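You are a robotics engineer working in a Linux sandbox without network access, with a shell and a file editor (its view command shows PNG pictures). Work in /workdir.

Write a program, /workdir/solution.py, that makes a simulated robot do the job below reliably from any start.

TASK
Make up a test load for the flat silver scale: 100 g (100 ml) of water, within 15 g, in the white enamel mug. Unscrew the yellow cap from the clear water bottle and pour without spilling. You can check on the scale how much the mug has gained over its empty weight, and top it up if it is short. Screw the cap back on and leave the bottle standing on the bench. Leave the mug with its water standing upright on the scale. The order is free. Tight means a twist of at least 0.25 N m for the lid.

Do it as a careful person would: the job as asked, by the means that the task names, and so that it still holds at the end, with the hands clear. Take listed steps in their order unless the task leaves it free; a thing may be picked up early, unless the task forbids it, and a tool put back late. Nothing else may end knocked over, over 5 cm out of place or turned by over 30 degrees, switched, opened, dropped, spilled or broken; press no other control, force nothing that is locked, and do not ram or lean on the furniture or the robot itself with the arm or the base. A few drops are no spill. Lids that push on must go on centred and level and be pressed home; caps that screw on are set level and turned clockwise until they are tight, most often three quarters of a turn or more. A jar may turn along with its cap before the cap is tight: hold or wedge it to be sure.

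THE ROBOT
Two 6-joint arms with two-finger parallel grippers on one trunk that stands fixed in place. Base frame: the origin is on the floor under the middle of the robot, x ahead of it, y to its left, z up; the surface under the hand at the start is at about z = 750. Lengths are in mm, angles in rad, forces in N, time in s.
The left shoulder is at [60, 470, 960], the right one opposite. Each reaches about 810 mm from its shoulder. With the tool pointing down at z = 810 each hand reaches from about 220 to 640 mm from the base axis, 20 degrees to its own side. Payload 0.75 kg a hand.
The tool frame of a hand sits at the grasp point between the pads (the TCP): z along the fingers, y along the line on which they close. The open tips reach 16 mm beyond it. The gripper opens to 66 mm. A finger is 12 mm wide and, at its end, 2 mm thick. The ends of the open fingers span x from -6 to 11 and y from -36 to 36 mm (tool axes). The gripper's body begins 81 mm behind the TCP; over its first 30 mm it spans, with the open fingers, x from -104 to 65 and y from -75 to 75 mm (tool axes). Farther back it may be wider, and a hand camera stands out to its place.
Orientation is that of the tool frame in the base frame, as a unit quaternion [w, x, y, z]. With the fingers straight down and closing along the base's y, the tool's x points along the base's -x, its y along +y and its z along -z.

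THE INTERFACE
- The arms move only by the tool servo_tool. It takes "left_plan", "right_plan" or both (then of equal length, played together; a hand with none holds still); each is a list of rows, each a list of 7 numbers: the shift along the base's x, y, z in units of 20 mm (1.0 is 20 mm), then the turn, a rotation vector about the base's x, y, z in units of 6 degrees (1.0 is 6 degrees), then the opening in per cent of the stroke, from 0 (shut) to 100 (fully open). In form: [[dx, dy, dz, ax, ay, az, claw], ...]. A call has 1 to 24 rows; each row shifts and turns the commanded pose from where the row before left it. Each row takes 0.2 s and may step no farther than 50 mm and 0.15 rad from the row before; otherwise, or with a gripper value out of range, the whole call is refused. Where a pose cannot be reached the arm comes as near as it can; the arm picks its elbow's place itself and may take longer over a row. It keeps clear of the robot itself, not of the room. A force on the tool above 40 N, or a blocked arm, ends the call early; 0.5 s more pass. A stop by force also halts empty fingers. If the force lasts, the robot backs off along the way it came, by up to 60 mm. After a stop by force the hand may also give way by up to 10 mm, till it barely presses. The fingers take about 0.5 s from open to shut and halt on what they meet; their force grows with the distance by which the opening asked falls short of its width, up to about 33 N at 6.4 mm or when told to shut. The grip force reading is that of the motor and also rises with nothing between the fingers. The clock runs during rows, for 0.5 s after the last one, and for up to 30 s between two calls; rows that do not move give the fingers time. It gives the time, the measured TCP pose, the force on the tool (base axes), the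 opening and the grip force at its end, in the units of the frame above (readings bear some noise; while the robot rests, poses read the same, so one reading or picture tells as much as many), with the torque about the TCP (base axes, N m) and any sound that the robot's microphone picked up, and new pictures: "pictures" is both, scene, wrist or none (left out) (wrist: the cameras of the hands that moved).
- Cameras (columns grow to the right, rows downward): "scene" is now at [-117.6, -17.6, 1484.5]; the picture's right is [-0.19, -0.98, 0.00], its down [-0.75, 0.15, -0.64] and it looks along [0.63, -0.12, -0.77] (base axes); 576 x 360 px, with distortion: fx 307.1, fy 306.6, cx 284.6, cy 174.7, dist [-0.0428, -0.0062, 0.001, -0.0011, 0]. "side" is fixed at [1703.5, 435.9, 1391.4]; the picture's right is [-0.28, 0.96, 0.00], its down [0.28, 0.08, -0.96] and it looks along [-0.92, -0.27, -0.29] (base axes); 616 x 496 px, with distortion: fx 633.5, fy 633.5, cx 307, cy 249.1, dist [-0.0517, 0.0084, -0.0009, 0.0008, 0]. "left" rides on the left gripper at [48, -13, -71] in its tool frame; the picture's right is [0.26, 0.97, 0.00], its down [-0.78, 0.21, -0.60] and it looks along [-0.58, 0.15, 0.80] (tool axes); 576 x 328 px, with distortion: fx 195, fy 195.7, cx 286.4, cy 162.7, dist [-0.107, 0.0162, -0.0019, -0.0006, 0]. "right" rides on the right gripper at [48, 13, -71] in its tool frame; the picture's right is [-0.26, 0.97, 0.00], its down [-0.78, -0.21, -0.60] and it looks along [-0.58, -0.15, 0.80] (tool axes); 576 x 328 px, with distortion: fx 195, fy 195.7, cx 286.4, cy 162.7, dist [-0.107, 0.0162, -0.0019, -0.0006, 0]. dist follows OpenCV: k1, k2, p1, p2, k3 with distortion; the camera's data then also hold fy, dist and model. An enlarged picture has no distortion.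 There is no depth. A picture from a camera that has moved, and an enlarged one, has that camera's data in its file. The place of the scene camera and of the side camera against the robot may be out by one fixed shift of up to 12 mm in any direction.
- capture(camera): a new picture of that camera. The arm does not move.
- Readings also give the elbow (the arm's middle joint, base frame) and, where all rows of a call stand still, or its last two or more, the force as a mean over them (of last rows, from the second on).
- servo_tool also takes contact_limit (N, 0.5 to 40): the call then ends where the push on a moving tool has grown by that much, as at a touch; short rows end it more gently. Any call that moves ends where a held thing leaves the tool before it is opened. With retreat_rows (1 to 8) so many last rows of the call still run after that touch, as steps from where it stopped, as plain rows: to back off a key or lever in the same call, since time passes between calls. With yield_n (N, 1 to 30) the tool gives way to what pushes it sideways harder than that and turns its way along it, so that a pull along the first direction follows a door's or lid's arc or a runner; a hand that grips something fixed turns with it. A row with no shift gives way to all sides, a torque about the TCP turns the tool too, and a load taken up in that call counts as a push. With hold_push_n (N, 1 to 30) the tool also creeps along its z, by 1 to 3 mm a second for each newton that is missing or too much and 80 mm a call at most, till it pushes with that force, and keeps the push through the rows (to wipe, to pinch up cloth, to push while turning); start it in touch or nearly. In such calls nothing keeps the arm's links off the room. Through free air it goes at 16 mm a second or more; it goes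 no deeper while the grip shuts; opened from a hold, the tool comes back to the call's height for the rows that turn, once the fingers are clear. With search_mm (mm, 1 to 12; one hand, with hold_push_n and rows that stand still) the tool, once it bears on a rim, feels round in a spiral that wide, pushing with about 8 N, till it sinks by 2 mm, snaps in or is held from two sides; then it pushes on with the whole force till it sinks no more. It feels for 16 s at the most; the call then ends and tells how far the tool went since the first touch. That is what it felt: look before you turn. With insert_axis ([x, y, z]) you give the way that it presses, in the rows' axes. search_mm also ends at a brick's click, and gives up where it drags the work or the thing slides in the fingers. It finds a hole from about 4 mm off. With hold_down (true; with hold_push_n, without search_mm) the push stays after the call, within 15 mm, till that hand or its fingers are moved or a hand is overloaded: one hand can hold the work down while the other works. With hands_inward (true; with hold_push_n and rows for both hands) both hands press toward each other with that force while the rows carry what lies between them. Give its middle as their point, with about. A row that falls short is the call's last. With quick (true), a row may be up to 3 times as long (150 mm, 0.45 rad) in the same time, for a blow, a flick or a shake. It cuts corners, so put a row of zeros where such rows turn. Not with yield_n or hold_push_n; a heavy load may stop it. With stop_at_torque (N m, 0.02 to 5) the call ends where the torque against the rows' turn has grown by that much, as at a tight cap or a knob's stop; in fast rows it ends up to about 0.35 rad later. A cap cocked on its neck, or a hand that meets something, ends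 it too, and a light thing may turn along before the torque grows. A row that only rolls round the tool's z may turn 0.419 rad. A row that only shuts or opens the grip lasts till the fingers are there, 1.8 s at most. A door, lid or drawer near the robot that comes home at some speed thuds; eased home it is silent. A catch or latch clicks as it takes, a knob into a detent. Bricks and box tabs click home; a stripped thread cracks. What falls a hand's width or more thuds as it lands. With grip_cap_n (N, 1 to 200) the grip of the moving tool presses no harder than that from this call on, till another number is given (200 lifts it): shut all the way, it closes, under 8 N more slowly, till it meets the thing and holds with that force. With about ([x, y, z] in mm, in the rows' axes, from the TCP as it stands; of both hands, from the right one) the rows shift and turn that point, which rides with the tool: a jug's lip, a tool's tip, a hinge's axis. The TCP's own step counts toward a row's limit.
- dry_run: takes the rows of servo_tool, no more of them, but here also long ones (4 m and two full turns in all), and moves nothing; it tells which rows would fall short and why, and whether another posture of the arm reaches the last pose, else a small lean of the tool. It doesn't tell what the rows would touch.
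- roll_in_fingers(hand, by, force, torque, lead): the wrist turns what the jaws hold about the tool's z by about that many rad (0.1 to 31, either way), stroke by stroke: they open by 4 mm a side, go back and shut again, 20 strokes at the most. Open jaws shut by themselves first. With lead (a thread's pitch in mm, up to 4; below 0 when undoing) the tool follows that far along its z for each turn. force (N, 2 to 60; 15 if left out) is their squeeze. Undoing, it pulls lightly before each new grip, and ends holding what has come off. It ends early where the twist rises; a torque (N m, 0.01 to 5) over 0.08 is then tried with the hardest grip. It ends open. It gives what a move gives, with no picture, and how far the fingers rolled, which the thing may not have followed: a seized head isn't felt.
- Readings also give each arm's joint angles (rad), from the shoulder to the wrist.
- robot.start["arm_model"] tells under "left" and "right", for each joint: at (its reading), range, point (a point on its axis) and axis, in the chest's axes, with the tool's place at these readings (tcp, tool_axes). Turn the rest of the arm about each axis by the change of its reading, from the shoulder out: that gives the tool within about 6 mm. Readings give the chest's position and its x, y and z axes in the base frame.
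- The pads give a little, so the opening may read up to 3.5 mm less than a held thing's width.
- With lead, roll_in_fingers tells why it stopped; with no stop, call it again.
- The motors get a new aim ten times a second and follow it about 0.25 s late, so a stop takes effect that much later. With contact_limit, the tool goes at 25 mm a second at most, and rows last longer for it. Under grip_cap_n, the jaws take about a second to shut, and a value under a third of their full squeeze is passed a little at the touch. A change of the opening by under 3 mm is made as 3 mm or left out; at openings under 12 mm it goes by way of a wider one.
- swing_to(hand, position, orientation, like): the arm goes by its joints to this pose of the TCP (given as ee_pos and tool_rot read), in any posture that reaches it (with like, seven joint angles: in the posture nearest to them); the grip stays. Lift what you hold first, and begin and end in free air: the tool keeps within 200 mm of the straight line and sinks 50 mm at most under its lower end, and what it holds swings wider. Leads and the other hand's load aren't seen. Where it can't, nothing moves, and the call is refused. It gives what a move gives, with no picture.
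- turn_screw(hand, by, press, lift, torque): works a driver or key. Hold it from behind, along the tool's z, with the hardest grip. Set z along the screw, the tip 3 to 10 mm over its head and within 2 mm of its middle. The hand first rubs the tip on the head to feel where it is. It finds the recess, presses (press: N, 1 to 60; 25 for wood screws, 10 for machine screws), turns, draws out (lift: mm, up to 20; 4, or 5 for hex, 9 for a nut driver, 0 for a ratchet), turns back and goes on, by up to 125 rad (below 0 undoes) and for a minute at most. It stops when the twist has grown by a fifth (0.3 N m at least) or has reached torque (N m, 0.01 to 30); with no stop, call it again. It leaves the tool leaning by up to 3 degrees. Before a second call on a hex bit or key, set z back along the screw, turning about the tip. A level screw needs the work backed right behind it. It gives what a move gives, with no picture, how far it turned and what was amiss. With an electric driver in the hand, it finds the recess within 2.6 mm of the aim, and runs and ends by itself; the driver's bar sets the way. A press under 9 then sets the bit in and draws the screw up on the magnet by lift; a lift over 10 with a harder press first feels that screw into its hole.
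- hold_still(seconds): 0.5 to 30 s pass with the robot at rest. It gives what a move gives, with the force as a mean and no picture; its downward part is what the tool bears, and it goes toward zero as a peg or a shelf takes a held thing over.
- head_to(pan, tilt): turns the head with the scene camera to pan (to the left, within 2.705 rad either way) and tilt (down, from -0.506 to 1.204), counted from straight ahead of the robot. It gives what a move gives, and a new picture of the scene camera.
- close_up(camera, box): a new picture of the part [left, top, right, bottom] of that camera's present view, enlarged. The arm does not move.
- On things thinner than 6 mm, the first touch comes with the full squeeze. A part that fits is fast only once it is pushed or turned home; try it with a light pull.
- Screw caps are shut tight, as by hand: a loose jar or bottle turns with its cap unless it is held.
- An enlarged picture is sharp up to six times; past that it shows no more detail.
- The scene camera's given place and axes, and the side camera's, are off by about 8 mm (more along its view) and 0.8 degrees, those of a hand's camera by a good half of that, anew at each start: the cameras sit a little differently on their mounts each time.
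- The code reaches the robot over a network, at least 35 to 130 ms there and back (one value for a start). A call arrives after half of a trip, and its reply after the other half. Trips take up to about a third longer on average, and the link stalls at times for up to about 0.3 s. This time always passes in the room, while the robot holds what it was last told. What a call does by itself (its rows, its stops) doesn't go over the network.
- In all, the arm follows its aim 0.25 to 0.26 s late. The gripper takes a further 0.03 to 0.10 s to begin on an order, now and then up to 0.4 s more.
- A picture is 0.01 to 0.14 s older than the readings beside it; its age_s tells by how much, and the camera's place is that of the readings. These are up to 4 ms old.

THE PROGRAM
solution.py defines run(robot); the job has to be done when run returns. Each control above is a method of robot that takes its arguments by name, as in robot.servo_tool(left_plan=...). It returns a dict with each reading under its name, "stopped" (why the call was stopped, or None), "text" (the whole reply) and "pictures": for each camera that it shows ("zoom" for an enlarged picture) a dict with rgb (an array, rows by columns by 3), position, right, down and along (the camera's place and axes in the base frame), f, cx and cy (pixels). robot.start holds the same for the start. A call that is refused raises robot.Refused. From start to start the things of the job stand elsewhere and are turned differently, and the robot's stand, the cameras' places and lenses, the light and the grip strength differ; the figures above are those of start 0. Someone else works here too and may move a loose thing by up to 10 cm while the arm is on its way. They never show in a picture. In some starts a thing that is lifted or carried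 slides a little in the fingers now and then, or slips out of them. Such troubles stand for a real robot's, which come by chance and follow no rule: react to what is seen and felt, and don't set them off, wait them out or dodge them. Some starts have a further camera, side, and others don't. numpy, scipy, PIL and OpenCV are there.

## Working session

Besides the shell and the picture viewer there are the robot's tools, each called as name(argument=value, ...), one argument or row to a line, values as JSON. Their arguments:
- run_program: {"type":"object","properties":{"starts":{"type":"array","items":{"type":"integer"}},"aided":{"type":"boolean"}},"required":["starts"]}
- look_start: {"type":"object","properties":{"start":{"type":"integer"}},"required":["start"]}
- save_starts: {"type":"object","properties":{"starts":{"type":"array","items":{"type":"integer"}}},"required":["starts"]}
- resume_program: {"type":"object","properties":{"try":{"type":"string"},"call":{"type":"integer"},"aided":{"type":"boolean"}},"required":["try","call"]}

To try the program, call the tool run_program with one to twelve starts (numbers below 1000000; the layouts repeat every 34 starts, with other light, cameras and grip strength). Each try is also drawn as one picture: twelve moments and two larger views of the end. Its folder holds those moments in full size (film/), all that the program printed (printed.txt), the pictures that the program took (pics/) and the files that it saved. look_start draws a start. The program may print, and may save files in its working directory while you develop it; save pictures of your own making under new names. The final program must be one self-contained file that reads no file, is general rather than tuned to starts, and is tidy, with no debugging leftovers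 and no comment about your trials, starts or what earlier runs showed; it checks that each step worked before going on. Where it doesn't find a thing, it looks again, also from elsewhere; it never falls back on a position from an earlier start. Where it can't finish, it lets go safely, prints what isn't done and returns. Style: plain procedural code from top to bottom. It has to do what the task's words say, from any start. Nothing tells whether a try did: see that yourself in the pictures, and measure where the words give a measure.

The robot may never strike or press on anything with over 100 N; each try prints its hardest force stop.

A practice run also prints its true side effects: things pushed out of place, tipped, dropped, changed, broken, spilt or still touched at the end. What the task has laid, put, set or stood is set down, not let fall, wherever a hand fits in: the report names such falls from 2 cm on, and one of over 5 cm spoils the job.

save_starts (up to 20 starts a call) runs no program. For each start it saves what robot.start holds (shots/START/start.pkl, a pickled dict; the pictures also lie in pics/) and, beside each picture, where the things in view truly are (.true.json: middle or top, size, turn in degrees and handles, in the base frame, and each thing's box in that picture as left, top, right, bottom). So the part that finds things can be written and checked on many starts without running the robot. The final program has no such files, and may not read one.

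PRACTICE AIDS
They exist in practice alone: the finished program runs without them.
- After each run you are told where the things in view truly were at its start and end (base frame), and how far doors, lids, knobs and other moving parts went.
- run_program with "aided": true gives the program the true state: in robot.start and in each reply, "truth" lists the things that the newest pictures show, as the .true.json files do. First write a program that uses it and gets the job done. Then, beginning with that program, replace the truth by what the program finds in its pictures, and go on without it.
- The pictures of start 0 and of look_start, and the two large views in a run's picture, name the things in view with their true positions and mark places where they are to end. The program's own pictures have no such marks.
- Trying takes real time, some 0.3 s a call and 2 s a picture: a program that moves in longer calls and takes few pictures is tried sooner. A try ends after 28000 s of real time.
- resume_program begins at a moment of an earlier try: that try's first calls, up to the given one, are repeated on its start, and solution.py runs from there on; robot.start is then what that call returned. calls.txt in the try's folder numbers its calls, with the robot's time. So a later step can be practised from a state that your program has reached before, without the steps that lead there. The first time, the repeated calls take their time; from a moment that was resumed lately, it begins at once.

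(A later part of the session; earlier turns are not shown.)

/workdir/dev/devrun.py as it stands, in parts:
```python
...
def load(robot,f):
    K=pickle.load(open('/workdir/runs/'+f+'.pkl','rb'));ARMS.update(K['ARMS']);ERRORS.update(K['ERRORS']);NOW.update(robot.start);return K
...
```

```bash
cd /workdir/dev; cat p3_plan.py; echo ------; cat devrun.py; echo ------; cat t21.py; ls
```

```text
# ------------------------------------------------------------------ planning

def block(low, high):
    sides = [np.linspace(a, b, int((b - a) / 30) + 2) for a, b in zip(low, high)]
    return np.stack(np.meshgrid(*sides), -1).reshape(-1, 3)


HAND_SHAPE = np.vstack([block((-8, -36, -45), (11, 36, 16)), block((-22, -58, -81), (22, 58, -45)),
                        block((-40, -76, -115), (40, 76, -81)), block((40, -30, -115), (66, 30, -60)),
                        block((-140, -30, -160), (-40, 30, -81)), block((-45, -45, -200), (45, 45, -115))])
GRIP_Z = BENCH + 100  # where the left hand holds the bottle
LIP = np.array([GRIP_Z - CAP_Z - 3, -11, 0])  # the bottle's lip, in that hand's axes
THINGS = {}  # cap, mug (the middle of its rim), handle, scale, scale yaw, and the views that showed them


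def gap(points, skip=()):
    """How far points lie from the known things: upright blocks with a middle, yaw, half sides, rounding and top."""
    blocks = [("robot", np.zeros(3), 0, (170, 590), 0, 835), ("room", np.zeros(3), 0, (3000, 3000), 0, BENCH),
              ("room", np.array([0, 1660, 0]), 0, (3000, 1000), 0, 3000)]
    if "cap" in THINGS:
        cap, mug = THINGS["cap"], THINGS["mug"]
        blocks += [("bottle", cap, 0, (0, 0), 33, CAP_Z - 45), ("bottle", cap, 0, (0, 0), 20, CAP_Z + 8),
                   ("scale", THINGS["scale"], THINGS["scale yaw"], (105, 80), 5, PAN_Z + 4),
                   ("mug", mug, 0, (0, 0), MUG_RADIUS + 1, mug[2] + 2),
                   ("handle", mug + heading(THINGS["handle"]) * 58, THINGS["handle"], (10, 0), 8, mug[2] - 5)]
    gaps = []
    for name, middle, yaw, half, rounding, top in blocks:
        if name not in skip:
            local = (points - middle) @ np.c_[heading(yaw), heading(yaw + 90 * DEG)]
            aside = np.linalg.norm(np.maximum(np.abs(local) - half, 0), axis=-1) - rounding
            gaps.append(np.maximum(aside, points[..., 2] - top))
    return np.min(gaps, axis=0)


def room(hand, q, skip=()):
    """How near the hand and the forearm come to the known things."""
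    p, R, _, joints = forward(hand, q + ERRORS[hand][:6])
    forearm = np.linspace(joints[2], joints[4], 8)
    return min(gap(p + HAND_SHAPE @ R.T, skip).min(), gap(forearm, skip).min() - 40)


def slack(hand, poses, skip=(), span=600):
    """The least margin in room, stretch and joint range that poses leave, in mm and 40 at most."""
    least = 40.0
    for p, R in poses:
        q = posture(hand, p, R)
        if q is None:
            return -99.0
        stretch = norm(p - WRIST * R[:, 2] - ARMS[hand]["points"][1])
        spare = np.abs(ARMS[hand]["range"] - q[:, None]).min() / DEG
        least = min(least, room(hand, q, skip), (span - stretch) / 2, (stretch - 130) / 2, 2 * spare)
    return least


def backed(pose_, by):
    """A pose drawn back along its fingers."""
    return pose_[0] - by * pose_[1][:, 2], pose_[1]


def raised(pose_, by):
    return pose_[0] + by * UP, pose_[1]


def find_handle(views):
    """The yaw at which the views show least of the bench just beside the mug."""
    ways = circle(1, count=36)
    points = THINGS["mug"] - 18 * UP + ways[:, None] * np.array([54.0, 60, 66])[:, None]
    bare, weights = np.full(36, 0.1), np.full(36, 0.2)
    for view in views:
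        sight = view["place"] - points
        rays = points + sight / sight[..., 2:] * np.arange(-55, 30, 10.0)[:, None, None, None]
        rgb = colours(view, points)
        clear = (gap(rays, ("handle",)).min(0) > 4) & (rgb.mean(2) > 45)
        weight = clear.all(1) * (sight[:, 1, 2] / np.linalg.norm(sight[:, 1], axis=1)) ** 4
        bare, weights = bare + weight * is_wood(rgb).mean(1), weights + weight
    bare /= weights
    return 10 * DEG * (np.roll(bare, 1) + 2 * bare + np.roll(bare, -1)).argmin()


def free_spots(low, high, radius, skip):
    """Places in an area where the bench lies bare for this radius round them."""
    spots = grid(low, high, 15.0, BENCH).reshape(-1, 3)
    points = spots[:, None] + np.vstack([circle(radius, count=16), circle(radius / 2, count=8)])
    bare = np.any([is_wood(colours(view, points)) for view in THINGS["views"]], axis=0)
    for place in THINGS["places seen"]:
        bare |= np.linalg.norm((points - place)[..., :2], axis=2) < 80
    return spots[(bare.mean(1) > 0.9) & (gap(spots + UP, skip + ("room",)) > radius)]


def rim_grip(hand, mug, tilt, side, offset):
    """The pose that pinches a mug's rim on one side; offset turns the hand away from its arm's line."""
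    p = mug
    for _ in range(3):
        R = tool(bearing(hand, p) + offset, tilt)
        p = mug + side * (MUG_RADIUS - 2) * R[:, 1] - UP * 14 * np.cos(tilt) ** 2
    return p, R


def plan_mug(hands, goal):
    """The best way to carry the mug's rim to a goal: its margin, the hand, and the poses to take and leave it."""
    mug, handle, best = THINGS["mug"], heading(THINGS["handle"]), (-99.0, None, None, None)
    way = gap(np.linspace(mug, goal, 20), ("mug", "handle", "scale", "room", "robot")).min() - 65
    for hand in hands:
        for tilt in np.array([0, 15, 25, 35, 45]) * DEG:
            offsets = np.arange(-90, 91, 15) * DEG if tilt == 0 else [0.0]
            for side in (1, -1):
                takes, leaves = [], []
                for offset in offsets:
                    take, leave = [rim_grip(hand, place, tilt, side, offset) for place in (mug, goal)]
                    from_handle = np.arccos(np.clip(side * take[1][:, 1] @ handle, -1, 1)) / DEG
                    for options, end, limit in ((takes, take, from_handle - 30), (leaves, leave, 99)):
                        margin = slack(hand, [end, raised(end, 55), backed(end, 85)], ("mug", "handle"))
                        options.append((min(margin, limit) - 2 * abs(offset), end))
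                first, take = max(takes, key=lambda option: option[0])
                toward_robot = [-(leave[1] @ take[1].T @ handle)[0] for _, leave in leaves]
                last, leave = leaves[np.argmax([option[0] for option in leaves] - 3 * np.array(toward_robot))]
                if min(first, last, way) - 5 * tilt > best[0]:
                    between = slack(hand, line(hand, raised(take, 45), raised(leave, 35), [0.25, 0.5, 0.75]),
                                    ("mug", "handle"))
                    margin = min(first, last, way, between) - 5 * tilt
                    best = max(best, (margin, hand, take, leave), key=lambda plan: plan[0])
    return best


def plan_relay():
    """How the right hand brings the mug within the left one's reach."""
    spots = free_spots((340, -160), (540, 100), 80, ("mug", "handle"))
    if not len(spots):
        return -99.0, None, None, None
    far = np.max([np.linalg.norm(spots - ARMS[hand]["points"][1], axis=1) for hand in HANDS], axis=0)
    crowded = np.maximum(160 - gap(spots + 100 * UP, ("mug", "handle", "scale", "room", "robot")), 0)
    return plan_mug(["right"], spots[(far + crowded).argmin()] + MUG_HEIGHT * UP)


def cap_grip(cap, tilt=0.0, roll=0.0):
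    return cap + 4 * UP, tool(bearing("right", cap), tilt, roll)


def plan_bottle(goal):
    """The best way to carry the bottle by its cap to a goal: its margin and the hand's tilt."""
    options = []
    for tilt in np.array([0, 15, 30, 45, 55, 70]) * DEG:
        ends = [cap_grip(place, tilt) for place in (THINGS["cap"], goal)]
        poses = [raised(end, 30) for end in ends] + [backed(end, 60) for end in ends]
        options.append((slack("right", poses, ("bottle",), span=590) - 5 * tilt, tilt))
    return max(options)


def side_grip(cap, offset):
    """The pose in which the left hand holds the standing bottle."""
    return at(cap, GRIP_Z), tool(bearing("left", cap) + offset, 90 * DEG)


def side_slack(cap):
    """The margin with which both hands can work on a bottle at this place, and the left one's offset."""
    above = slack("right", [raised(cap_grip(cap), 50)], ("bottle",), span=610)
    options = []
    for offset in np.array([0, -12, 12, 24]) * DEG:
        hold = side_grip(cap, offset)
        beside = slack("left", [hold, backed(hold, 70)], ("bottle", "scale", "room"), span=500)
        options.append((min(above, beside) - 10 * abs(offset), offset))
    return max(options)


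def plan_stand():
    """Where the bottle should stand for both hands to work on it."""
    cap = THINGS["cap"]
    options = [(side_slack(cap)[0] + 8, cap)]
    for spot in free_spots((320, -150), (430, 30), 50, ("bottle",)):
        if norm(spot - ARMS["left"]["points"][1]) < 710 and norm(spot - ARMS["right"]["points"][1]) < 580:
            way = gap(np.linspace(at(cap, BENCH + 15), spot + 15 * UP, 20), ("bottle", "room")).min() - 20
            options.append((min(side_slack(at(spot, CAP_Z))[0], way) - norm(spot - cap) / 100, at(spot, CAP_Z)))
    margin, stand = max(options, key=lambda option: option[0])
    if margin < 5:
        raise Stuck("there is no free place where both hands can work on the bottle")
    return stand


def pouring(yaw, tip):
    """The left hand's pose with the bottle's lip over the mug, tipped by so many degrees."""
    R = tool(yaw, 90 * DEG, tip * DEG)
    back = np.interp(tip, [0, 35, 90], [100, 20, 15])
    height = np.interp(tip, [0, 35, 45, 60, 90], [245, 135, 110, 65, 35])
    return THINGS["mug"] + heading(yaw + 90 * DEG) * back + UP * height - R @ LIP, R


def plan_pour():
    """The left hand's yaw for pouring; the bottle lies on the far side, clear of the display."""
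    options = []
    for yaw in np.arange(-85, 31, 5) * DEG:
        poses = [pouring(yaw, tip) for tip in (0, 45, 70, 98)]
        foot = gap(np.array([p + R[:, 0] * (GRIP_Z - BENCH) for p, R in poses]), ("bottle",)).min() - 10
        offset = yaw - bearing("left", poses[2][0])
        options.append((min(slack("left", poses, ("bottle",), span=500), foot) - 10 * abs(offset), yaw))
    margin, yaw = max(options)
    if margin < 0:
        raise Stuck("the left hand cannot pour over the mug")
    return yaw


def watching(point, nearer=0.0):
    """A pose from which the right hand's camera sees a point on the scale past the cap in its fingers."""
    yaw = bearing("right", display())
    shoulder = ARMS["right"]["points"][1]
    p = shoulder + heading(yaw) * (min(norm((display() - shoulder)[:2]) - 190, 590) + nearer)
    tilt = 45 * DEG
    for _ in range(3):
        sight = point - p - tool(yaw, tilt) @ [48, 0, -71]
        tilt = np.arctan2(sight @ heading(yaw), -sight[2]) - 9 * DEG
    return p, tool(yaw, tilt)


def display():
    return THINGS["scale"] + turn(UP * THINGS["scale yaw"]) @ DISPLAY


def pan():
    """Where the mug's rim belongs."""
    return THINGS["scale"] + turn(UP * THINGS["scale yaw"]) @ PAN + MUG_HEIGHT * UP
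------

import pickle, time
np.set_printoptions(precision=1,suppress=True,linewidth=200)
LOGF=open('log.txt','a')
def log(*a):
    print('%.0f'%NOW.get('clock',0),*a,file=LOGF,flush=True)
def truth(name):
    for t in NOW.get('truth',[]):
        if t['name']==name: return t
STATIONS=[(330,300,1030,-10,-10,0),(420,250,1020,-45,-25,0),(480,120,1030,-40,5,-60),(340,40,1020,-57,-5,-110),(400,60,1020,-50,0,70),(450,110,1030,-75,25,0),(250,300,1140,-45,-20,0)]
def dev_cal(robot):
    set_up_arms(robot.start)
    park(robot,'right');park(robot,'left')
    views=survey(robot,STATIONS)
    t=time.time();ok=calibrate(views);views=renewed(views)
    log('cal',ok,time.time()-t,NOW['cal'],[ERRORS[h]*([57.3]*6+[1]*3+[57.3]*3) for h in HANDS])
    pickle.dump(dict(ARMS=ARMS,ERRORS=ERRORS,views=views,truth=robot.start.get('truth')),open('cal.pkl','wb'))
    return views

def save(name,**k): pickle.dump(dict(ARMS=ARMS,ERRORS=ERRORS,**k),open(name+'.pkl','wb'))
def load(robot,f):
    K=pickle.load(open('/workdir/runs/'+f+'.pkl','rb'));ARMS.update(K['ARMS']);ERRORS.update(K['ERRORS']);NOW.update(robot.start);return K
def tr(robot,*names,cam='scene'):
    T={t['name']:t for t in robot.capture(camera=cam).get('truth',[])}
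    log('TRUTH',*[(n,{k:v for k,v in T[n].items() if k not in('name','size','foot_top_z','handles','box')}) for n in names if n in T])
def st(h,tag=''):
    p,R=pose(h);log(tag,h,p,'z',R[:,2]*57.3,'y',R[:,1]*57.3,'w',width(h),NOW[h+'_grip_force'],NOW[h+'_wrist_force'],NOW[h+'_ft_torque'])

def TT(robot,cam='scene',names=('water bottle','lid')):
    T={t['name']:t for t in robot.capture(camera=cam).get('truth',[])}
    log('  truth',*[(n[-3:],T[n]['centre'],T[n]['yaw'],T[n]['tilt']) for n in names if n in T])
def TT(robot,cam='scene',names=('water bottle','lid')):
    T={t['name']:t for t in robot.capture(camera=cam).get('truth',[])}
    log('  truth',*[(n[-3:],T[n]['centre'],T[n]['yaw'],T[n]['tilt']) for n in names if n in T])
def set_down(robot,hand,p,R):
    reach(robot,hand,p+UP*15,R,speed=60,within=5)
    stalls=0
    for _ in range(10):
        before=pose(hand)[0][2]
        move(robot,hand,at(p,before-5),R,speed=25)
        after=pose(hand)[0][2]
        stalls=stalls+1 if before-after<2 else 0
        if stalls>=(2 if after<p[2]+8 else 4): return
def twist(robot,by,rate=35*DEG,**options):
    axis=forward('right',angles('right'))[1][:,2]
    count=int(abs(by)/(0.2*rate))+1
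    return send(robot,'right',[np.r_[-UP*by*3/(2*np.pi),axis*by]/count]*count,**options)
def snd(): return [l for l in NOW['text'].split('\n') if 'sound' in l or 'heard' in l]
------
from common import *
import time,sys
for f in ('p1_core.py','p2_see.py','p3_plan.py'): exec(open(f).read())
L=pickle.load(open('layouts.pkl','rb'));s,_=load(0);set_up_arms(s)
is_wood=lambda rgb: np.ones(rgb.shape[:-1],bool)
colours=lambda v,p: p
for i in map(int,sys.argv[1:]) if len(sys.argv)>1 else range(34):
    T=L[i];y=T['yaw']*DEG;t=time.time()
    THINGS.update({'cap':at(T['bottle'],CAP_Z),'mug':at(T['mug']-16*heading(y),828),'handle':y,'scale':T['pan']-PAN,'scale yaw':0.,'views':[0],'places seen':[]})
    out=f'{i}: '
    for k in range(4):
        m,h,take,leave=plan_mug(HANDS,pan());kind='direct'
        if m<15:
            r=plan_relay();out+=f'(direct {m:.0f}) '
            if r[0]>m: m,h,take,leave=r;kind='relay'
        if m<10:
            out+=f'(best {m:.0f}) aside; ';THINGS['cap']=np.array([335,-400,CAP_Z]);continue
        Q=leave[1]@take[1].T;THINGS['mug']=leave[0]+Q@(THINGS['mug']-take[0]);THINGS['handle']+=turn_of(Q)[2]
        out+=f'{kind} {h} m{m:.0f} tilt{np.arccos(-take[1][2,2])/DEG:.0f} to {THINGS["mug"][:2].round()} hd{THINGS["handle"]/DEG:.0f}; '
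        if kind=='direct': break
    try:
        st=plan_stand();m,tilt=plan_bottle(st);sm,off=side_slack(st)
        out+=f'stand {st[:2]} {"stay" if st is THINGS["cap"] else ""} carry m{m:.0f} t{tilt/DEG:.0f} side m{sm:.0f} off{off/DEG:.0f} L{norm(at(st,960)-ARMS["left"]["points"][1]):.0f}; '
        yaw=plan_pour();out+=f'pour {yaw/DEG:.0f} m{slack("left",[pouring(yaw,t) for t in (0,45,70,98)],("bottle",),500):.0f} q{(posture("left",*pouring(yaw,85))/DEG).round()} watch m{slack("right",[watching(display()),watching(pan())],("bottle",)):.0f}'
    except Stuck as e: out+=str(e)
    print(out,f'{time.time()-t:.1f}s',flush=True)
common.py
devrun.py
err0.py
exp1.py
exp10.py
exp11.py
exp12.py
exp2.py
exp3.py
exp4.py
exp5.py
exp6.py
exp7.py
exp8.py
exp9.py
font.txt
glyphs.pkl
layouts.pkl
lib0.py
p1_core.py
p2_see.py
p3_plan.py
pics.py
reg.py
sheet.png
sheet.py
t1.py
t10.py
t11.py
t12.py
t13.py
t14.py
t15.py
t16.py
t17.py
t18.py
t19.py
t2.py
t20.py
t21.py
t3.py
t4.py
t5.py
t6.py
t7.py
t8.py
t9.py
```

```bash
cd /workdir/dev; cat common.py; echo -----; cat pics.py; echo ----; for i in 7 8 9 10 11 12; do echo "#### exp$i"; cat exp$i.py; done
```

```text
import pickle,json,glob,numpy as np,cv2
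from scipy.spatial.transform import Rotation as Ro
np.set_printoptions(precision=1,suppress=True,linewidth=200)
def load(i):
    s=pickle.load(open(f'/workdir/shots/{i}/start.pkl','rb'));T={}
    for f in glob.glob(f'/workdir/shots/{i}/pics/*.true.json'):
        for t in json.load(open(f))['things']: T[t['name']]=t
    return s,dict(bottle=np.array(T['lid']['centre']),mug=np.array(T['enamel mug']['centre']),pan=np.array(T['fruit scale pan']['top']),yaw=T['enamel mug']['yaw'])
def loadpic(f):
    p=json.load(open(f.replace('.png','.json')))
    p={k:(np.array(v,float) if isinstance(v,list) else v) for k,v in p.items()}
    p['rgb']=cv2.imread(f)[:,:,::-1].copy();return p
def proj(p,X):
    d=np.asarray(X,float)-p['position'];z=d@p['along'];z=np.where(z>1,z,np.nan)
    x=d@p['right']/z;y=d@p['down']/z;r=x*x+y*y
    k=p.get('dist',np.zeros(5));g=1+k[0]*r+k[1]*r*r
    g=np.where(r<(5 if k[1]>0 else 2.2),g,np.nan)
    return np.stack([p['f']*(x*g+2*k[2]*x*y+k[3]*(r+2*x*x))+p['cx'],p.get('fy',p['f'])*(y*g+k[2]*(r+2*y*y)+2*k[3]*x*y)+p['cy']],-1)
def ortho(p,z,x0,x1,y0,y1,st):
    X,Y=np.meshgrid(np.arange(x1,x0,-st),np.arange(y1,y0,-st),indexing='ij')
    uv=np.nan_to_num(proj(p,np.stack([X,Y,X*0+z],-1)),nan=-9).astype(np.float32)
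    return cv2.remap(p['rgb'],uv,None,cv2.INTER_LINEAR)
def sheet(ims,n,f='/workdir/dev/sheet.png'):
    H=max(i.shape[0] for i in ims);W=max(i.shape[1] for i in ims)
    ims=[np.pad(i if i.ndim==3 else np.dstack([i]*3),((0,H-i.shape[0]),(0,W-i.shape[1]),(0,0))) for i in ims]
    while len(ims)%n: ims.append(ims[0]*0)
    cv2.imwrite(f,np.vstack([np.hstack(ims[k:k+n]) for k in range(0,len(ims),n)])[:,:,::-1])
-----
import sys,glob
from common import *
run=sys.argv[1];fs=sorted(glob.glob(f'/workdir/runs/{run}/pics/*.png'))
if len(sys.argv)==2: print(' '.join(f.split('/')[-1][:-4] for f in fs)); sys.exit()
ims=[]
for a in sys.argv[2:]:
    f=fs[int(a)] if a[0]=='-' else [f for f in fs if f.split('/')[-1].startswith(a.zfill(3))][0]
    im=cv2.imread(f)[:,:,::-1].copy();k=min(1,340/im.shape[0]);im=cv2.resize(im,None,fx=k,fy=k,interpolation=cv2.INTER_AREA);cv2.putText(im,f.split('/')[-1][:-4],(5,15),0,.5,(255,0,0),1);ims.append(im)
sheet(ims,3 if len(ims)!=4 else 2)
----
#### exp7
def TT(robot,cam='scene',names=('water bottle','lid')):
    T={t['name']:t for t in robot.capture(camera=cam).get('truth',[])}
    log('  truth',*[(n[-3:],{k:v for k,v in T[n].items() if k not in('name','size','foot_top_z','handles','box')}) for n in names if n in T])
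def run(robot):
    K=load(robot,'012_start0/s3');cap=K['cap'];scale=K['scale']
    mouth=np.array([-115.4,-2.6,4])
    disp=scale+DISPLAY;sp=disp+[-40,-190,200]
    mug=at(scale+PAN,PAN_Z+80);yaw=bearing('left',mug)
    for _ in range(3): yaw=bearing('left',mug+heading(yaw+90*DEG)*120)
    d=heading(yaw-90*DEG)
    def ppose(t):
        R=tool(yaw,90*DEG,t*DEG);lip=mouth+np.array([0,-11,0])
        return mug-d*np.interp(t,[0,45,90],[90,18,15])+UP*np.interp(t,[0,45,60,90],[250,100,65,35])-R@lip,R
    reach(robot,'left',*ppose(0),speed=100,within=8);st('left','over');log(angles('left')/DEG);TT(robot)
    reach(robot,'right',sp,tool(78*DEG,40*DEG),within=15);look(robot,'right');look_close(robot,'right',disp,45)
    follow(robot,'left',trace('left',[ppose(t) for t in 45*eased(20)],angles('left')));st('left','45');log(ppose(45)[0]);reach(robot,'left',*ppose(45),within=5);st('left','45');TT(robot);look(robot,'left');look(robot,'right')
    save('s4',cap=cap,scale=scale,mouth=mouth)
    for t in range(48,76,3):
        s=move(robot,'left',*ppose(t),speed=60);look_close(robot,'right',disp,45);log(t,s,angles('left')[5]/DEG,pose('left')[0]-ppose(t)[0],[l for l in NOW['text'].split('\n') if 'sound' in l])
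    TT(robot,'side');look(robot,'left');look(robot,'right');log([t for t in robot.capture(camera='side')['truth'] if t['name'] in ('water bottle','enamel mug')])
    save('s5',cap=cap,scale=scale,mouth=mouth)
#### exp8
def TT(robot,cam='scene',names=('water bottle','lid')):
    T={t['name']:t for t in robot.capture(camera=cam).get('truth',[])}
    log('  truth',*[(n[-3:],{k:v for k,v in T[n].items() if k not in('name','size','foot_top_z','handles','box')}) for n in names if n in T])
def run(robot):
    K=load(robot,'013_start0/s5');cap=K['cap'];scale=K['scale'];mouth=K['mouth']
    disp=scale+DISPLAY
    mug=at(scale+PAN,PAN_Z+80);yaw=bearing('left',mug)
    for _ in range(3): yaw=bearing('left',mug+heading(yaw+90*DEG)*120)
    d=heading(yaw-90*DEG)
    def ppose(t):
        R=tool(yaw,90*DEG,t*DEG);lip=mouth+np.array([0,-11,0])
        return mug-d*np.interp(t,[0,45,90],[90,18,15])+UP*np.interp(t,[0,45,60,90],[250,100,65,35])-R@lip,R
    V=[]
    def shot(t):
        v=look_close(robot,'right',disp,45);V.append((t,NOW['clock'],v))
    for t in range(77,92,2):
        s=move(robot,'left',*ppose(t),speed=60);log(t,s,angles('left')[5]/DEG,pose('left')[0]-ppose(t)[0],NOW['text'][-200:] if t==85 else '');shot(t)
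        for k in range(3): act(robot.hold_still,seconds=0.5+0.5*k);shot(t)
        if t in(83,87): robot.close_up(camera='side',box=[380,260,520,370])
    move(robot,'left',*ppose(65),speed=200);shot(65);act(robot.hold_still,seconds=1);shot(65)
    pickle.dump((V,disp),open('V.pkl','wb'))
#### exp9
def run(robot):
    K=load(robot,'013_start0/s5');cap=K['cap'];scale=K['scale'];mouth=K['mouth']
    mug=at(scale+PAN,PAN_Z+80);yaw=bearing('left',mug)
    for _ in range(3): yaw=bearing('left',mug+heading(yaw+90*DEG)*120)
    d=heading(yaw-90*DEG)
    def ppose(t):
        R=tool(yaw,90*DEG,t*DEG);lip=mouth+np.array([0,-11,0])
        return mug-d*np.interp(t,[0,45,90],[90,18,15])+UP*np.interp(t,[0,45,60,90],[250,100,65,35])-R@lip,R
    follow(robot,'left',trace('left',[ppose(t) for t in 65-65*eased(20)],angles('left')))
    reach(robot,'right',np.array([300,-330,1040.]),tool(.6),within=20)
    H=np.array([300,-100,BENCH+98+40.]);bl=bearing('left',H);b=bearing('right',H)
    reach(robot,'left',H+UP*90,tool(bl,90*DEG),within=10);st('left','overH')
    reach(robot,'left',H,tool(bl,90*DEG),within=2,speed=60);st('left','H');TT(robot)
    pl,Rl=pose('left');ring=pl+Rl@mouth-UP*12
    V=[]
    for roll in (0,-80,-162):
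        R=tool(b,0,roll*DEG)
        if roll==0: reach(robot,'right',ring+UP*60-heading(b)*60,R,within=5)
        reach(robot,'right',ring+UP*45-R[:,0]*35,R,within=2);st('right',roll)
        V.append((look_close(robot,'right',ring,30),look_close(robot,'right',pose('right')[0]+R[:,2]*4,26),pose('right')))
    TT(robot)
    save('s6',cap=cap,scale=scale,mouth=mouth,V=V,ring=ring,L=look_close(robot,'left',ring,35),pl=pl,Rl=Rl)
#### exp10
def set_down(robot,hand,p,R):
    reach(robot,hand,p+UP*15,R,speed=60,within=5)
    stalls=0
    for _ in range(10):
        before=pose(hand)[0][2]
        move(robot,hand,at(p,before-5),R,speed=25);st(hand,'down')
        after=pose(hand)[0][2]
        stalls=stalls+1 if before-after<2 else 0
        if stalls>=(2 if after<p[2]+5 else 4): return
def run(robot):
    K=load(robot,'015_start0/s6');cap=K['cap'];scale=K['scale'];mouth=K['mouth']
    H=np.array([340,-80,BENCH+98.]);bl=bearing('left',H);b=bearing('right',H);Rl=tool(bl,90*DEG)
    look(robot,'left')
    R=tool(b,0,-162*DEG)
    reach(robot,'right',pose('right')[0]+UP*15,R,within=5)
    reach(robot,'left',H+UP*35,Rl,within=5,speed=60)
    set_down(robot,'left',H,Rl);TT(robot);look(robot,'left')
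    grip(robot,'left',66);st('left','open');TT(robot);look(robot,'left')
    ring=at(H-heading(bl)*8,BENCH+198)
    V=[]
    for roll in (-162,):
        R=tool(b,0,roll*DEG)
        reach(robot,'right',ring+UP*50-R[:,0]*38,R,within=2);st('right',roll)
        V.append((look_close(robot,'right',ring,40),look_close(robot,'right',pose('right')[0]+R[:,2]*4,26),pose('right')))
    R=tool(b,0,-70*DEG)
    reach(robot,'right',ring+UP*50-R[:,0]*38,R,within=2)
    V.append((look_close(robot,'right',ring,40),look_close(robot,'right',pose('right')[0]+R[:,2]*4,26),pose('right')))
    R=tool(b,0,10*DEG)
    reach(robot,'right',ring+UP*50-R[:,0]*38,R,within=2)
    V.append((look_close(robot,'right',ring,40),look_close(robot,'right',pose('right')[0]+R[:,2]*4,26),pose('right')))
    TT(robot)
    save('s7',cap=cap,scale=scale,mouth=mouth,V=V,ring=ring,H=H)
#### exp11
def run(robot):
    K=load(robot,'016_start0/s7');H=K['H']
    bl=bearing('left',H);b=bearing('right',H);Rl=tool(bl,90*DEG)
    ring=np.array([338,-84,RING_Z])
    R=tool(b,0,-150*DEG)
    reach(robot,'right',ring+UP*50-R[:,0]*34,R,within=2)
    ring,s=fit_ring(look_close(robot,'right',ring,40),ring);log(ring,s)
    reach(robot,'left',at(ring,BENCH+100),Rl,speed=30,within=1.5);st('left','in')
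    grip(robot,'left',0);st('left','gripped');TT(robot)
    ring,s=fit_ring(look_close(robot,'right',ring,40),ring);log(ring,s)
    p,Rm=pose('right')
    c,s=fit_yellow(look_close(robot,'right',p+Rm[:,2]*5,26),p+Rm[:,2]*5,np.vstack([CAP_SHAPE[:120],circle(15.1,-7)]),np.eye(3));held=Rm.T@(c-p);log('held',held,s)
    goal=at(ring,CAP_Z+2.4)-R@held
    reach(robot,'right',goal+UP*16,R,speed=50,within=.8);st('right','above');log(goal);TT(robot,'right')
    save('s8',H=H,goal=goal,held=held,ring=ring)
    for dz in (8,3,0,-2):
        move(robot,'right',goal+UP*dz,R,speed=20);st('right',dz);TT(robot,'right')
    p=goal-UP*2
    for a0 in range(0,310,31):
        A=np.linspace(a0,a0+31,6)[1:]
        s=follow(robot,'right',trace('right',[(at(ring,p[2]-a/120+held[2]*0)-at(tool(b,0,(a-150)*DEG)@held,0),tool(b,0,(a-150)*DEG)) for a in A],angles('right')),stop_at_torque=0.4)
        st('right',a0+31);log(s,angles('right')[5]/DEG,pose('left')[0],[l for l in NOW['text'].split('\n') if 'sound' in l]);TT(robot,'right')
        if s: break
    save('s9',H=H,goal=goal,held=held,ring=ring)
#### exp12
def run(robot):
    K=load(robot,'017_start0/s9');H=K['H'];ARMS['right']['lag']*=0
    send(robot,'right',[np.r_[-UP*8,0,0,0]]);st('right','press')
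    for by in (60,40)+(8,)*11:
        s=twist(robot,by*DEG);st('right',by);log(s,angles('right')[5]/DEG,pose('left')[0],NOW['left_ft_torque'],snd());TT(robot,'right')
        if abs(NOW['right_ft_torque'][2])>.7: break
    grip(robot,'right',50);TT(robot,'right')
    save('s10',H=H)
```

```bash
cd /workdir/dev; python3 t21.py; ls ../runs; python3 -c "
import pickle
L=pickle.load(open('layouts.pkl','rb'))
for i in range(34): print(i,{k:(v.round() if hasattr(v,'round') else v) for k,v in L[i].items()})
"
```

```text
0: direct left m32 tilt25 to [401. 250.] hd90; stand [335. -75.]  carry m39 t15 side m31 off-12 L610; pour -15 m16 q[ 14.  31. 153.  -1. -94. -85.] watch m40 1.8s
1: direct left m40 tilt0 to [448. 205.] hd12; stand [335. -75.]  carry m39 t15 side m31 off-12 L610; pour -20 m23 q[ 17.  32. 139.  -3. -81. -85.] watch m40 1.5s
2: direct left m28 tilt45 to [498. 264.] hd76; stand [335. -75.]  carry m37 t30 side m31 off-12 L610; pour 15 m23 q[ 32.  32. 140.  48. -85. -91.] watch m40 1.3s
3: direct left m26 tilt45 to [592. 200.] hd-156; stand [335. -75.]  carry m34 t70 side m31 off-12 L610; pour -15 m23 q[ 14.  40. 111.  -1. -61. -85.] watch m40 1.2s
4: direct right m33 tilt45 to [398.  69.] hd175; there is no free place where both hands can work on the bottle 1.1s
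5: direct left m38 tilt25 to [498. 198.] hd6; stand [335. -75.]  carry m36 t30 side m31 off-12 L610; pour -20 m23 q[ 16.  34. 129.  -4. -73. -84.] watch m40 1.5s
6: direct left m22 tilt45 to [570. 250.] hd-140; stand [335. -75.]  carry m36 t45 side m31 off-12 L610; pour -10 m23 q[ 10.  37. 121.  -0. -68. -85.] watch m40 1.4s
7: direct left m39 tilt0 to [356. 250.] hd-46; stand [320. -75.]  carry m39 t15 side m30 off-12 L604; pour -35 m23 q[ -0.  31. 149. -35. -90. -85.] watch m40 1.7s
8: direct left m37 tilt35 to [448. 256.] hd-142; stand [335. -75.]  carry m39 t15 side m31 off-12 L610; pour -10 m23 q[ 14.  31. 146.   4. -87. -85.] watch m40 1.5s
9: direct right m19 tilt45 to [448. 103.] hd174; stand [ 320. -105.]  carry m39 t15 side m21 off-12 L631; pour -35 m23 q[ 26.  36. 123.  -9. -69. -82.] watch m40 1.4s
10: (direct -31) (best -27) aside; (direct 10) relay right m36 tilt45 to [340. -70.] hd145; direct left m32 tilt45 to [498.  88.] hd167; stand [320. -75.]  carry m39 t15 side m31 off-12 L604; pour -45 m23 q[ 21.  43. 103. -28. -60. -70.] watch m40 2.6s
11: (direct -99) (best 3) aside; (direct -99) relay right m32 tilt45 to [340.   5.] hd137; direct left m39 tilt15 to [497. 200.] hd164; stand [320. -75.]  carry m39 t15 side m31 off-12 L604; pour -45 m23 q[  6.  41. 110. -43. -68. -65.] watch m40 2.6s
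12: direct left m37 tilt35 to [448. 125.] hd-78; stand [335. -75.]  carry m39 t15 side m31 off-12 L610; pour -30 m23 q[ 26.  35. 128.  -5. -73. -84.] watch m40 1.6s
13: direct left m39 tilt15 to [330. 250.] hd71; stand [ 320. -105.]  carry m39 t15 side m22 off-12 L631; pour -35 m16 q[ -0.  31. 154. -35. -94. -88.] watch m40 1.8s
14: direct left m37 tilt35 to [398.  71.] hd161; stand [ 335. -135.]  carry m40 t0 side m11 off0 L665; pour -50 m23 q[ 28.  37. 119. -24. -68. -76.] watch m40 1.3s
15: direct left m19 tilt15 to [396. 250.] hd23; stand [318. -37.] stay carry m39 t15 side m21 off-12 L569; pour -25 m23 q[  5.  31. 148. -20. -89. -85.] watch m40 1.7s
16: direct right m24 tilt35 to [448.  56.] hd-146; stand [ 350. -120.]  carry m39 t15 side m14 off0 L657; pour -35 m23 q[ 33.  38. 118.  -2. -66. -84.] watch m40 1.0s
17: (direct -99) (best 4) aside; (direct -99) relay right m23 tilt45 to [340.   5.] hd-7; direct left m39 tilt15 to [531. 200.] hd22; stand [320. -75.]  carry m39 t15 side m31 off-12 L604; pour -15 m23 q[ 17.  36. 125.   2. -70. -86.] watch m40 3.0s
18: direct left m40 tilt0 to [346. 300.] hd-28; stand [335. -75.]  carry m39 t15 side m31 off-12 L610; pour -35 m23 q[-14.  31. 150. -49. -90. -85.] watch m40 1.5s
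19: direct left m36 tilt45 to [448. 147.] hd-2; stand [335. -75.]  carry m39 t15 side m31 off-12 L610; pour -25 m23 q[ 25.  33. 132.   0. -76. -85.] watch m40 1.6s
20: direct left m36 tilt45 to [576. 250.] hd-44; stand [335. -75.]  carry m37 t30 side m31 off-12 L610; pour -10 m23 q[ 10.  37. 120.  -0. -67. -85.] watch m40 1.4s
21: (direct 12) relay right m18 tilt25 to [340. -85.] hd166; direct left m37 tilt35 to [448.  86.] hd185; stand [ 365. -105.]  carry m39 t15 side m17 off0 L651; pour -30 m23 q[ 32.  36. 124.   2. -70. -86.] watch m40 2.0s
22: direct left m37 tilt25 to [577. 300.] hd-24; stand [335. -75.]  carry m35 t55 side m31 off-12 L610; pour -5 m23 q[  4.  36. 123.  -1. -69. -85.] watch m40 1.5s
23: direct left m17 tilt45 to [448. 253.] hd157; stand [ 315. -101.] stay carry m39 t15 side m25 off-12 L625; pour -15 m17 q[ 10.  31. 144.  -5. -85. -85.] watch m40 1.4s
24: direct left m38 tilt25 to [350. 200.] hd186; stand [ 365. -105.]  carry m39 t15 side m18 off0 L651; pour -35 m23 q[ 14.  31. 149. -21. -90. -85.] watch m40 1.7s
25: direct left m36 tilt0 to [398. 229.] hd-41; stand [335. -75.]  carry m39 t15 side m31 off-12 L610; pour -20 m23 q[ 15.  31. 150.  -5. -91. -85.] watch m40 1.7s
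26: direct left m38 tilt25 to [448. 372.] hd-85; stand [320. -75.]  carry m39 t15 side m31 off-12 L604; pour -5 m23 q[-13.  31. 149. -18. -90. -85.] watch m40 1.4s
27: direct left m36 tilt45 to [498. 329.] hd-88; stand [335. -75.]  carry m39 t15 side m31 off-12 L610; pour 0 m23 q[  3.  31. 143.   3. -84. -85.] watch m40 1.5s
28: direct left m36 tilt45 to [448. 173.] hd-45; stand [335. -75.]  carry m39 t15 side m31 off-12 L610; pour -20 m23 q[ 24.  32. 137.   4. -79. -86.] watch m40 1.4s
29: direct left m37 tilt35 to [455. 200.] hd164; stand [335. -75.]  carry m39 t15 side m31 off-12 L610; pour -45 m23 q[  6.  37. 120. -41. -72. -70.] watch m40 1.5s
30: direct left m30 tilt45 to [448. 244.] hd-3; stand [335. -75.]  carry m37 t30 side m31 off-12 L610; pour -15 m23 q[ 12.  31. 144.  -3. -85. -85.] watch m40 1.4s
31: direct left m39 tilt15 to [365. 300.] hd-82; stand [320. -75.]  carry m39 t15 side m31 off-12 L604; pour -30 m23 q[-12.  31. 150. -42. -91. -86.] watch m40 1.5s
32: direct left m40 tilt0 to [448. 329.] hd-32; stand [335. -75.]  carry m36 t45 side m31 off-12 L610; pour -10 m23 q[ -6.  31. 147. -15. -88. -85.] watch m40 1.5s
33: direct left m39 tilt15 to [440. 250.] hd174; stand [320. -75.]  carry m39 t15 side m31 off-12 L604; pour -35 m23 q[ -0.  33. 132. -36. -78. -77.] watch m40 1.6s
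003_start0
004_start0
005_start0
005_start26
005_start8
006_start0
006_start7
007_start0
008_start0
009_start0
010_start1
010_start5
011_start0
012_start0
013_start0
014_start0
015_start0
016_start0
017_start0
018_start0
0 {'bottle': array([ 396., -175.,  960.]), 'mug': array([335., -19., 790.]), 'pan': array([401., 250., 768.]), 'yaw': 63.0}
1 {'bottle': array([ 447., -164.,  960.]), 'mug': array([349.,  49., 790.]), 'pan': array([448., 205., 768.]), 'yaw': -10.0}
2 {'bottle': array([ 528., -153.,  960.]), 'mug': array([584.,  47., 790.]), 'pan': array([498., 264., 768.]), 'yaw': 62.0}
3 {'bottle': array([ 683., -209.,  960.]), 'mug': array([483.,  44., 790.]), 'pan': array([592., 200., 768.]), 'yaw': -173.0}
4 {'bottle': array([ 475., -374.,  960.]), 'mug': array([ 284., -148.,  790.]), 'pan': array([398.,  69., 768.]), 'yaw': 168.0}
5 {'bottle': array([ 580., -240.,  960.]), 'mug': array([449.,   8., 790.]), 'pan': array([498., 198., 768.]), 'yaw': -12.0}
6 {'bottle': array([490., -76., 960.]), 'mug': array([603.,  60., 790.]), 'pan': array([570., 250., 768.]), 'yaw': -153.0}
7 {'bottle': array([ 288., -176.,  960.]), 'mug': array([305.,  22., 790.]), 'pan': array([356., 250., 768.]), 'yaw': -112.0}
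8 {'bottle': array([ 493., -256.,  960.]), 'mug': array([534.,  77., 790.]), 'pan': array([448., 256., 768.]), 'yaw': -153.0}
9 {'bottle': array([ 426., -367.,  960.]), 'mug': array([ 563., -111.,  790.]), 'pan': array([448., 103., 768.]), 'yaw': 152.0}
10 {'bottle': array([ 599., -255.,  960.]), 'mug': array([ 615., -132.,  790.]), 'pan': array([498.,  88., 768.]), 'yaw': 121.0}
11 {'bottle': array([ 333., -173.,  960.]), 'mug': array([594., -63., 790.]), 'pan': array([497., 200., 768.]), 'yaw': 114.0}
12 {'bottle': array([ 384., -381.,  960.]), 'mug': array([360., -95., 790.]), 'pan': array([448., 125., 768.]), 'yaw': -98.0}
13 {'bottle': array([ 299., -267.,  960.]), 'mug': array([400.,  47., 790.]), 'pan': array([330., 250., 768.]), 'yaw': 60.0}
14 {'bottle': array([ 340., -447.,  960.]), 'mug': array([292., -97., 790.]), 'pan': array([398.,  71., 768.]), 'yaw': 143.0}
15 {'bottle': array([318., -37., 960.]), 'mug': array([495.,  41., 790.]), 'pan': array([396., 250., 768.]), 'yaw': 12.0}
16 {'bottle': array([ 352., -324.,  960.]), 'mug': array([ 507., -154.,  790.]), 'pan': array([448.,  56., 768.]), 'yaw': -164.0}
17 {'bottle': array([ 453., -209.,  960.]), 'mug': array([599., -68., 790.]), 'pan': array([531., 200., 768.]), 'yaw': -29.0}
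18 {'bottle': array([ 369., -135.,  960.]), 'mug': array([299.,  97., 790.]), 'pan': array([346., 300., 768.]), 'yaw': -56.0}
19 {'bottle': array([ 482., -305.,  960.]), 'mug': array([ 396., -101.,  790.]), 'pan': array([448., 147., 768.]), 'yaw': -22.0}
20 {'bottle': array([ 494., -164.,  960.]), 'mug': array([575.,  75., 790.]), 'pan': array([576., 250., 768.]), 'yaw': -57.0}
21 {'bottle': array([ 424., -319.,  960.]), 'mug': array([ 572., -100.,  790.]), 'pan': array([448.,  86., 768.]), 'yaw': 148.0}
22 {'bottle': array([511., -20., 960.]), 'mug': array([559., 126., 790.]), 'pan': array([577., 300., 768.]), 'yaw': -40.0}
23 {'bottle': array([ 315., -101.,  960.]), 'mug': array([580.,  30., 790.]), 'pan': array([448., 253., 768.]), 'yaw': 148.0}
24 {'bottle': array([ 229., -135.,  960.]), 'mug': array([395.,  15., 790.]), 'pan': array([350., 200., 768.]), 'yaw': 175.0}
25 {'bottle': array([ 403., -213.,  960.]), 'mug': array([412.,  50., 790.]), 'pan': array([398., 229., 768.]), 'yaw': -111.0}
26 {'bottle': array([ 357., -118.,  960.]), 'mug': array([571., 199., 790.]), 'pan': array([448., 372., 768.]), 'yaw': -99.0}
27 {'bottle': array([ 455., -187.,  960.]), 'mug': array([596., 162., 790.]), 'pan': array([498., 329., 768.]), 'yaw': -100.0}
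28 {'bottle': array([ 408., -147.,  960.]), 'mug': array([499., -13., 790.]), 'pan': array([448., 173., 768.]), 'yaw': -54.0}
29 {'bottle': array([ 469., -177.,  960.]), 'mug': array([430.,  -1., 790.]), 'pan': array([455., 200., 768.]), 'yaw': 146.0}
30 {'bottle': array([ 507., -166.,  960.]), 'mug': array([561.,   2., 790.]), 'pan': array([448., 244., 768.]), 'yaw': -18.0}
31 {'bottle': array([ 239., -126.,  960.]), 'mug': array([419.,  46., 790.]), 'pan': array([365., 300., 768.]), 'yaw': -104.0}
32 {'bottle': array([481., -84., 960.]), 'mug': array([365.,  70., 790.]), 'pan': array([448., 329., 768.]), 'yaw': -65.0}
33 {'bottle': array([ 351., -221.,  960.]), 'mug': array([336.,  11., 790.]), 'pan': array([440., 250., 768.]), 'yaw': 145.0}
```

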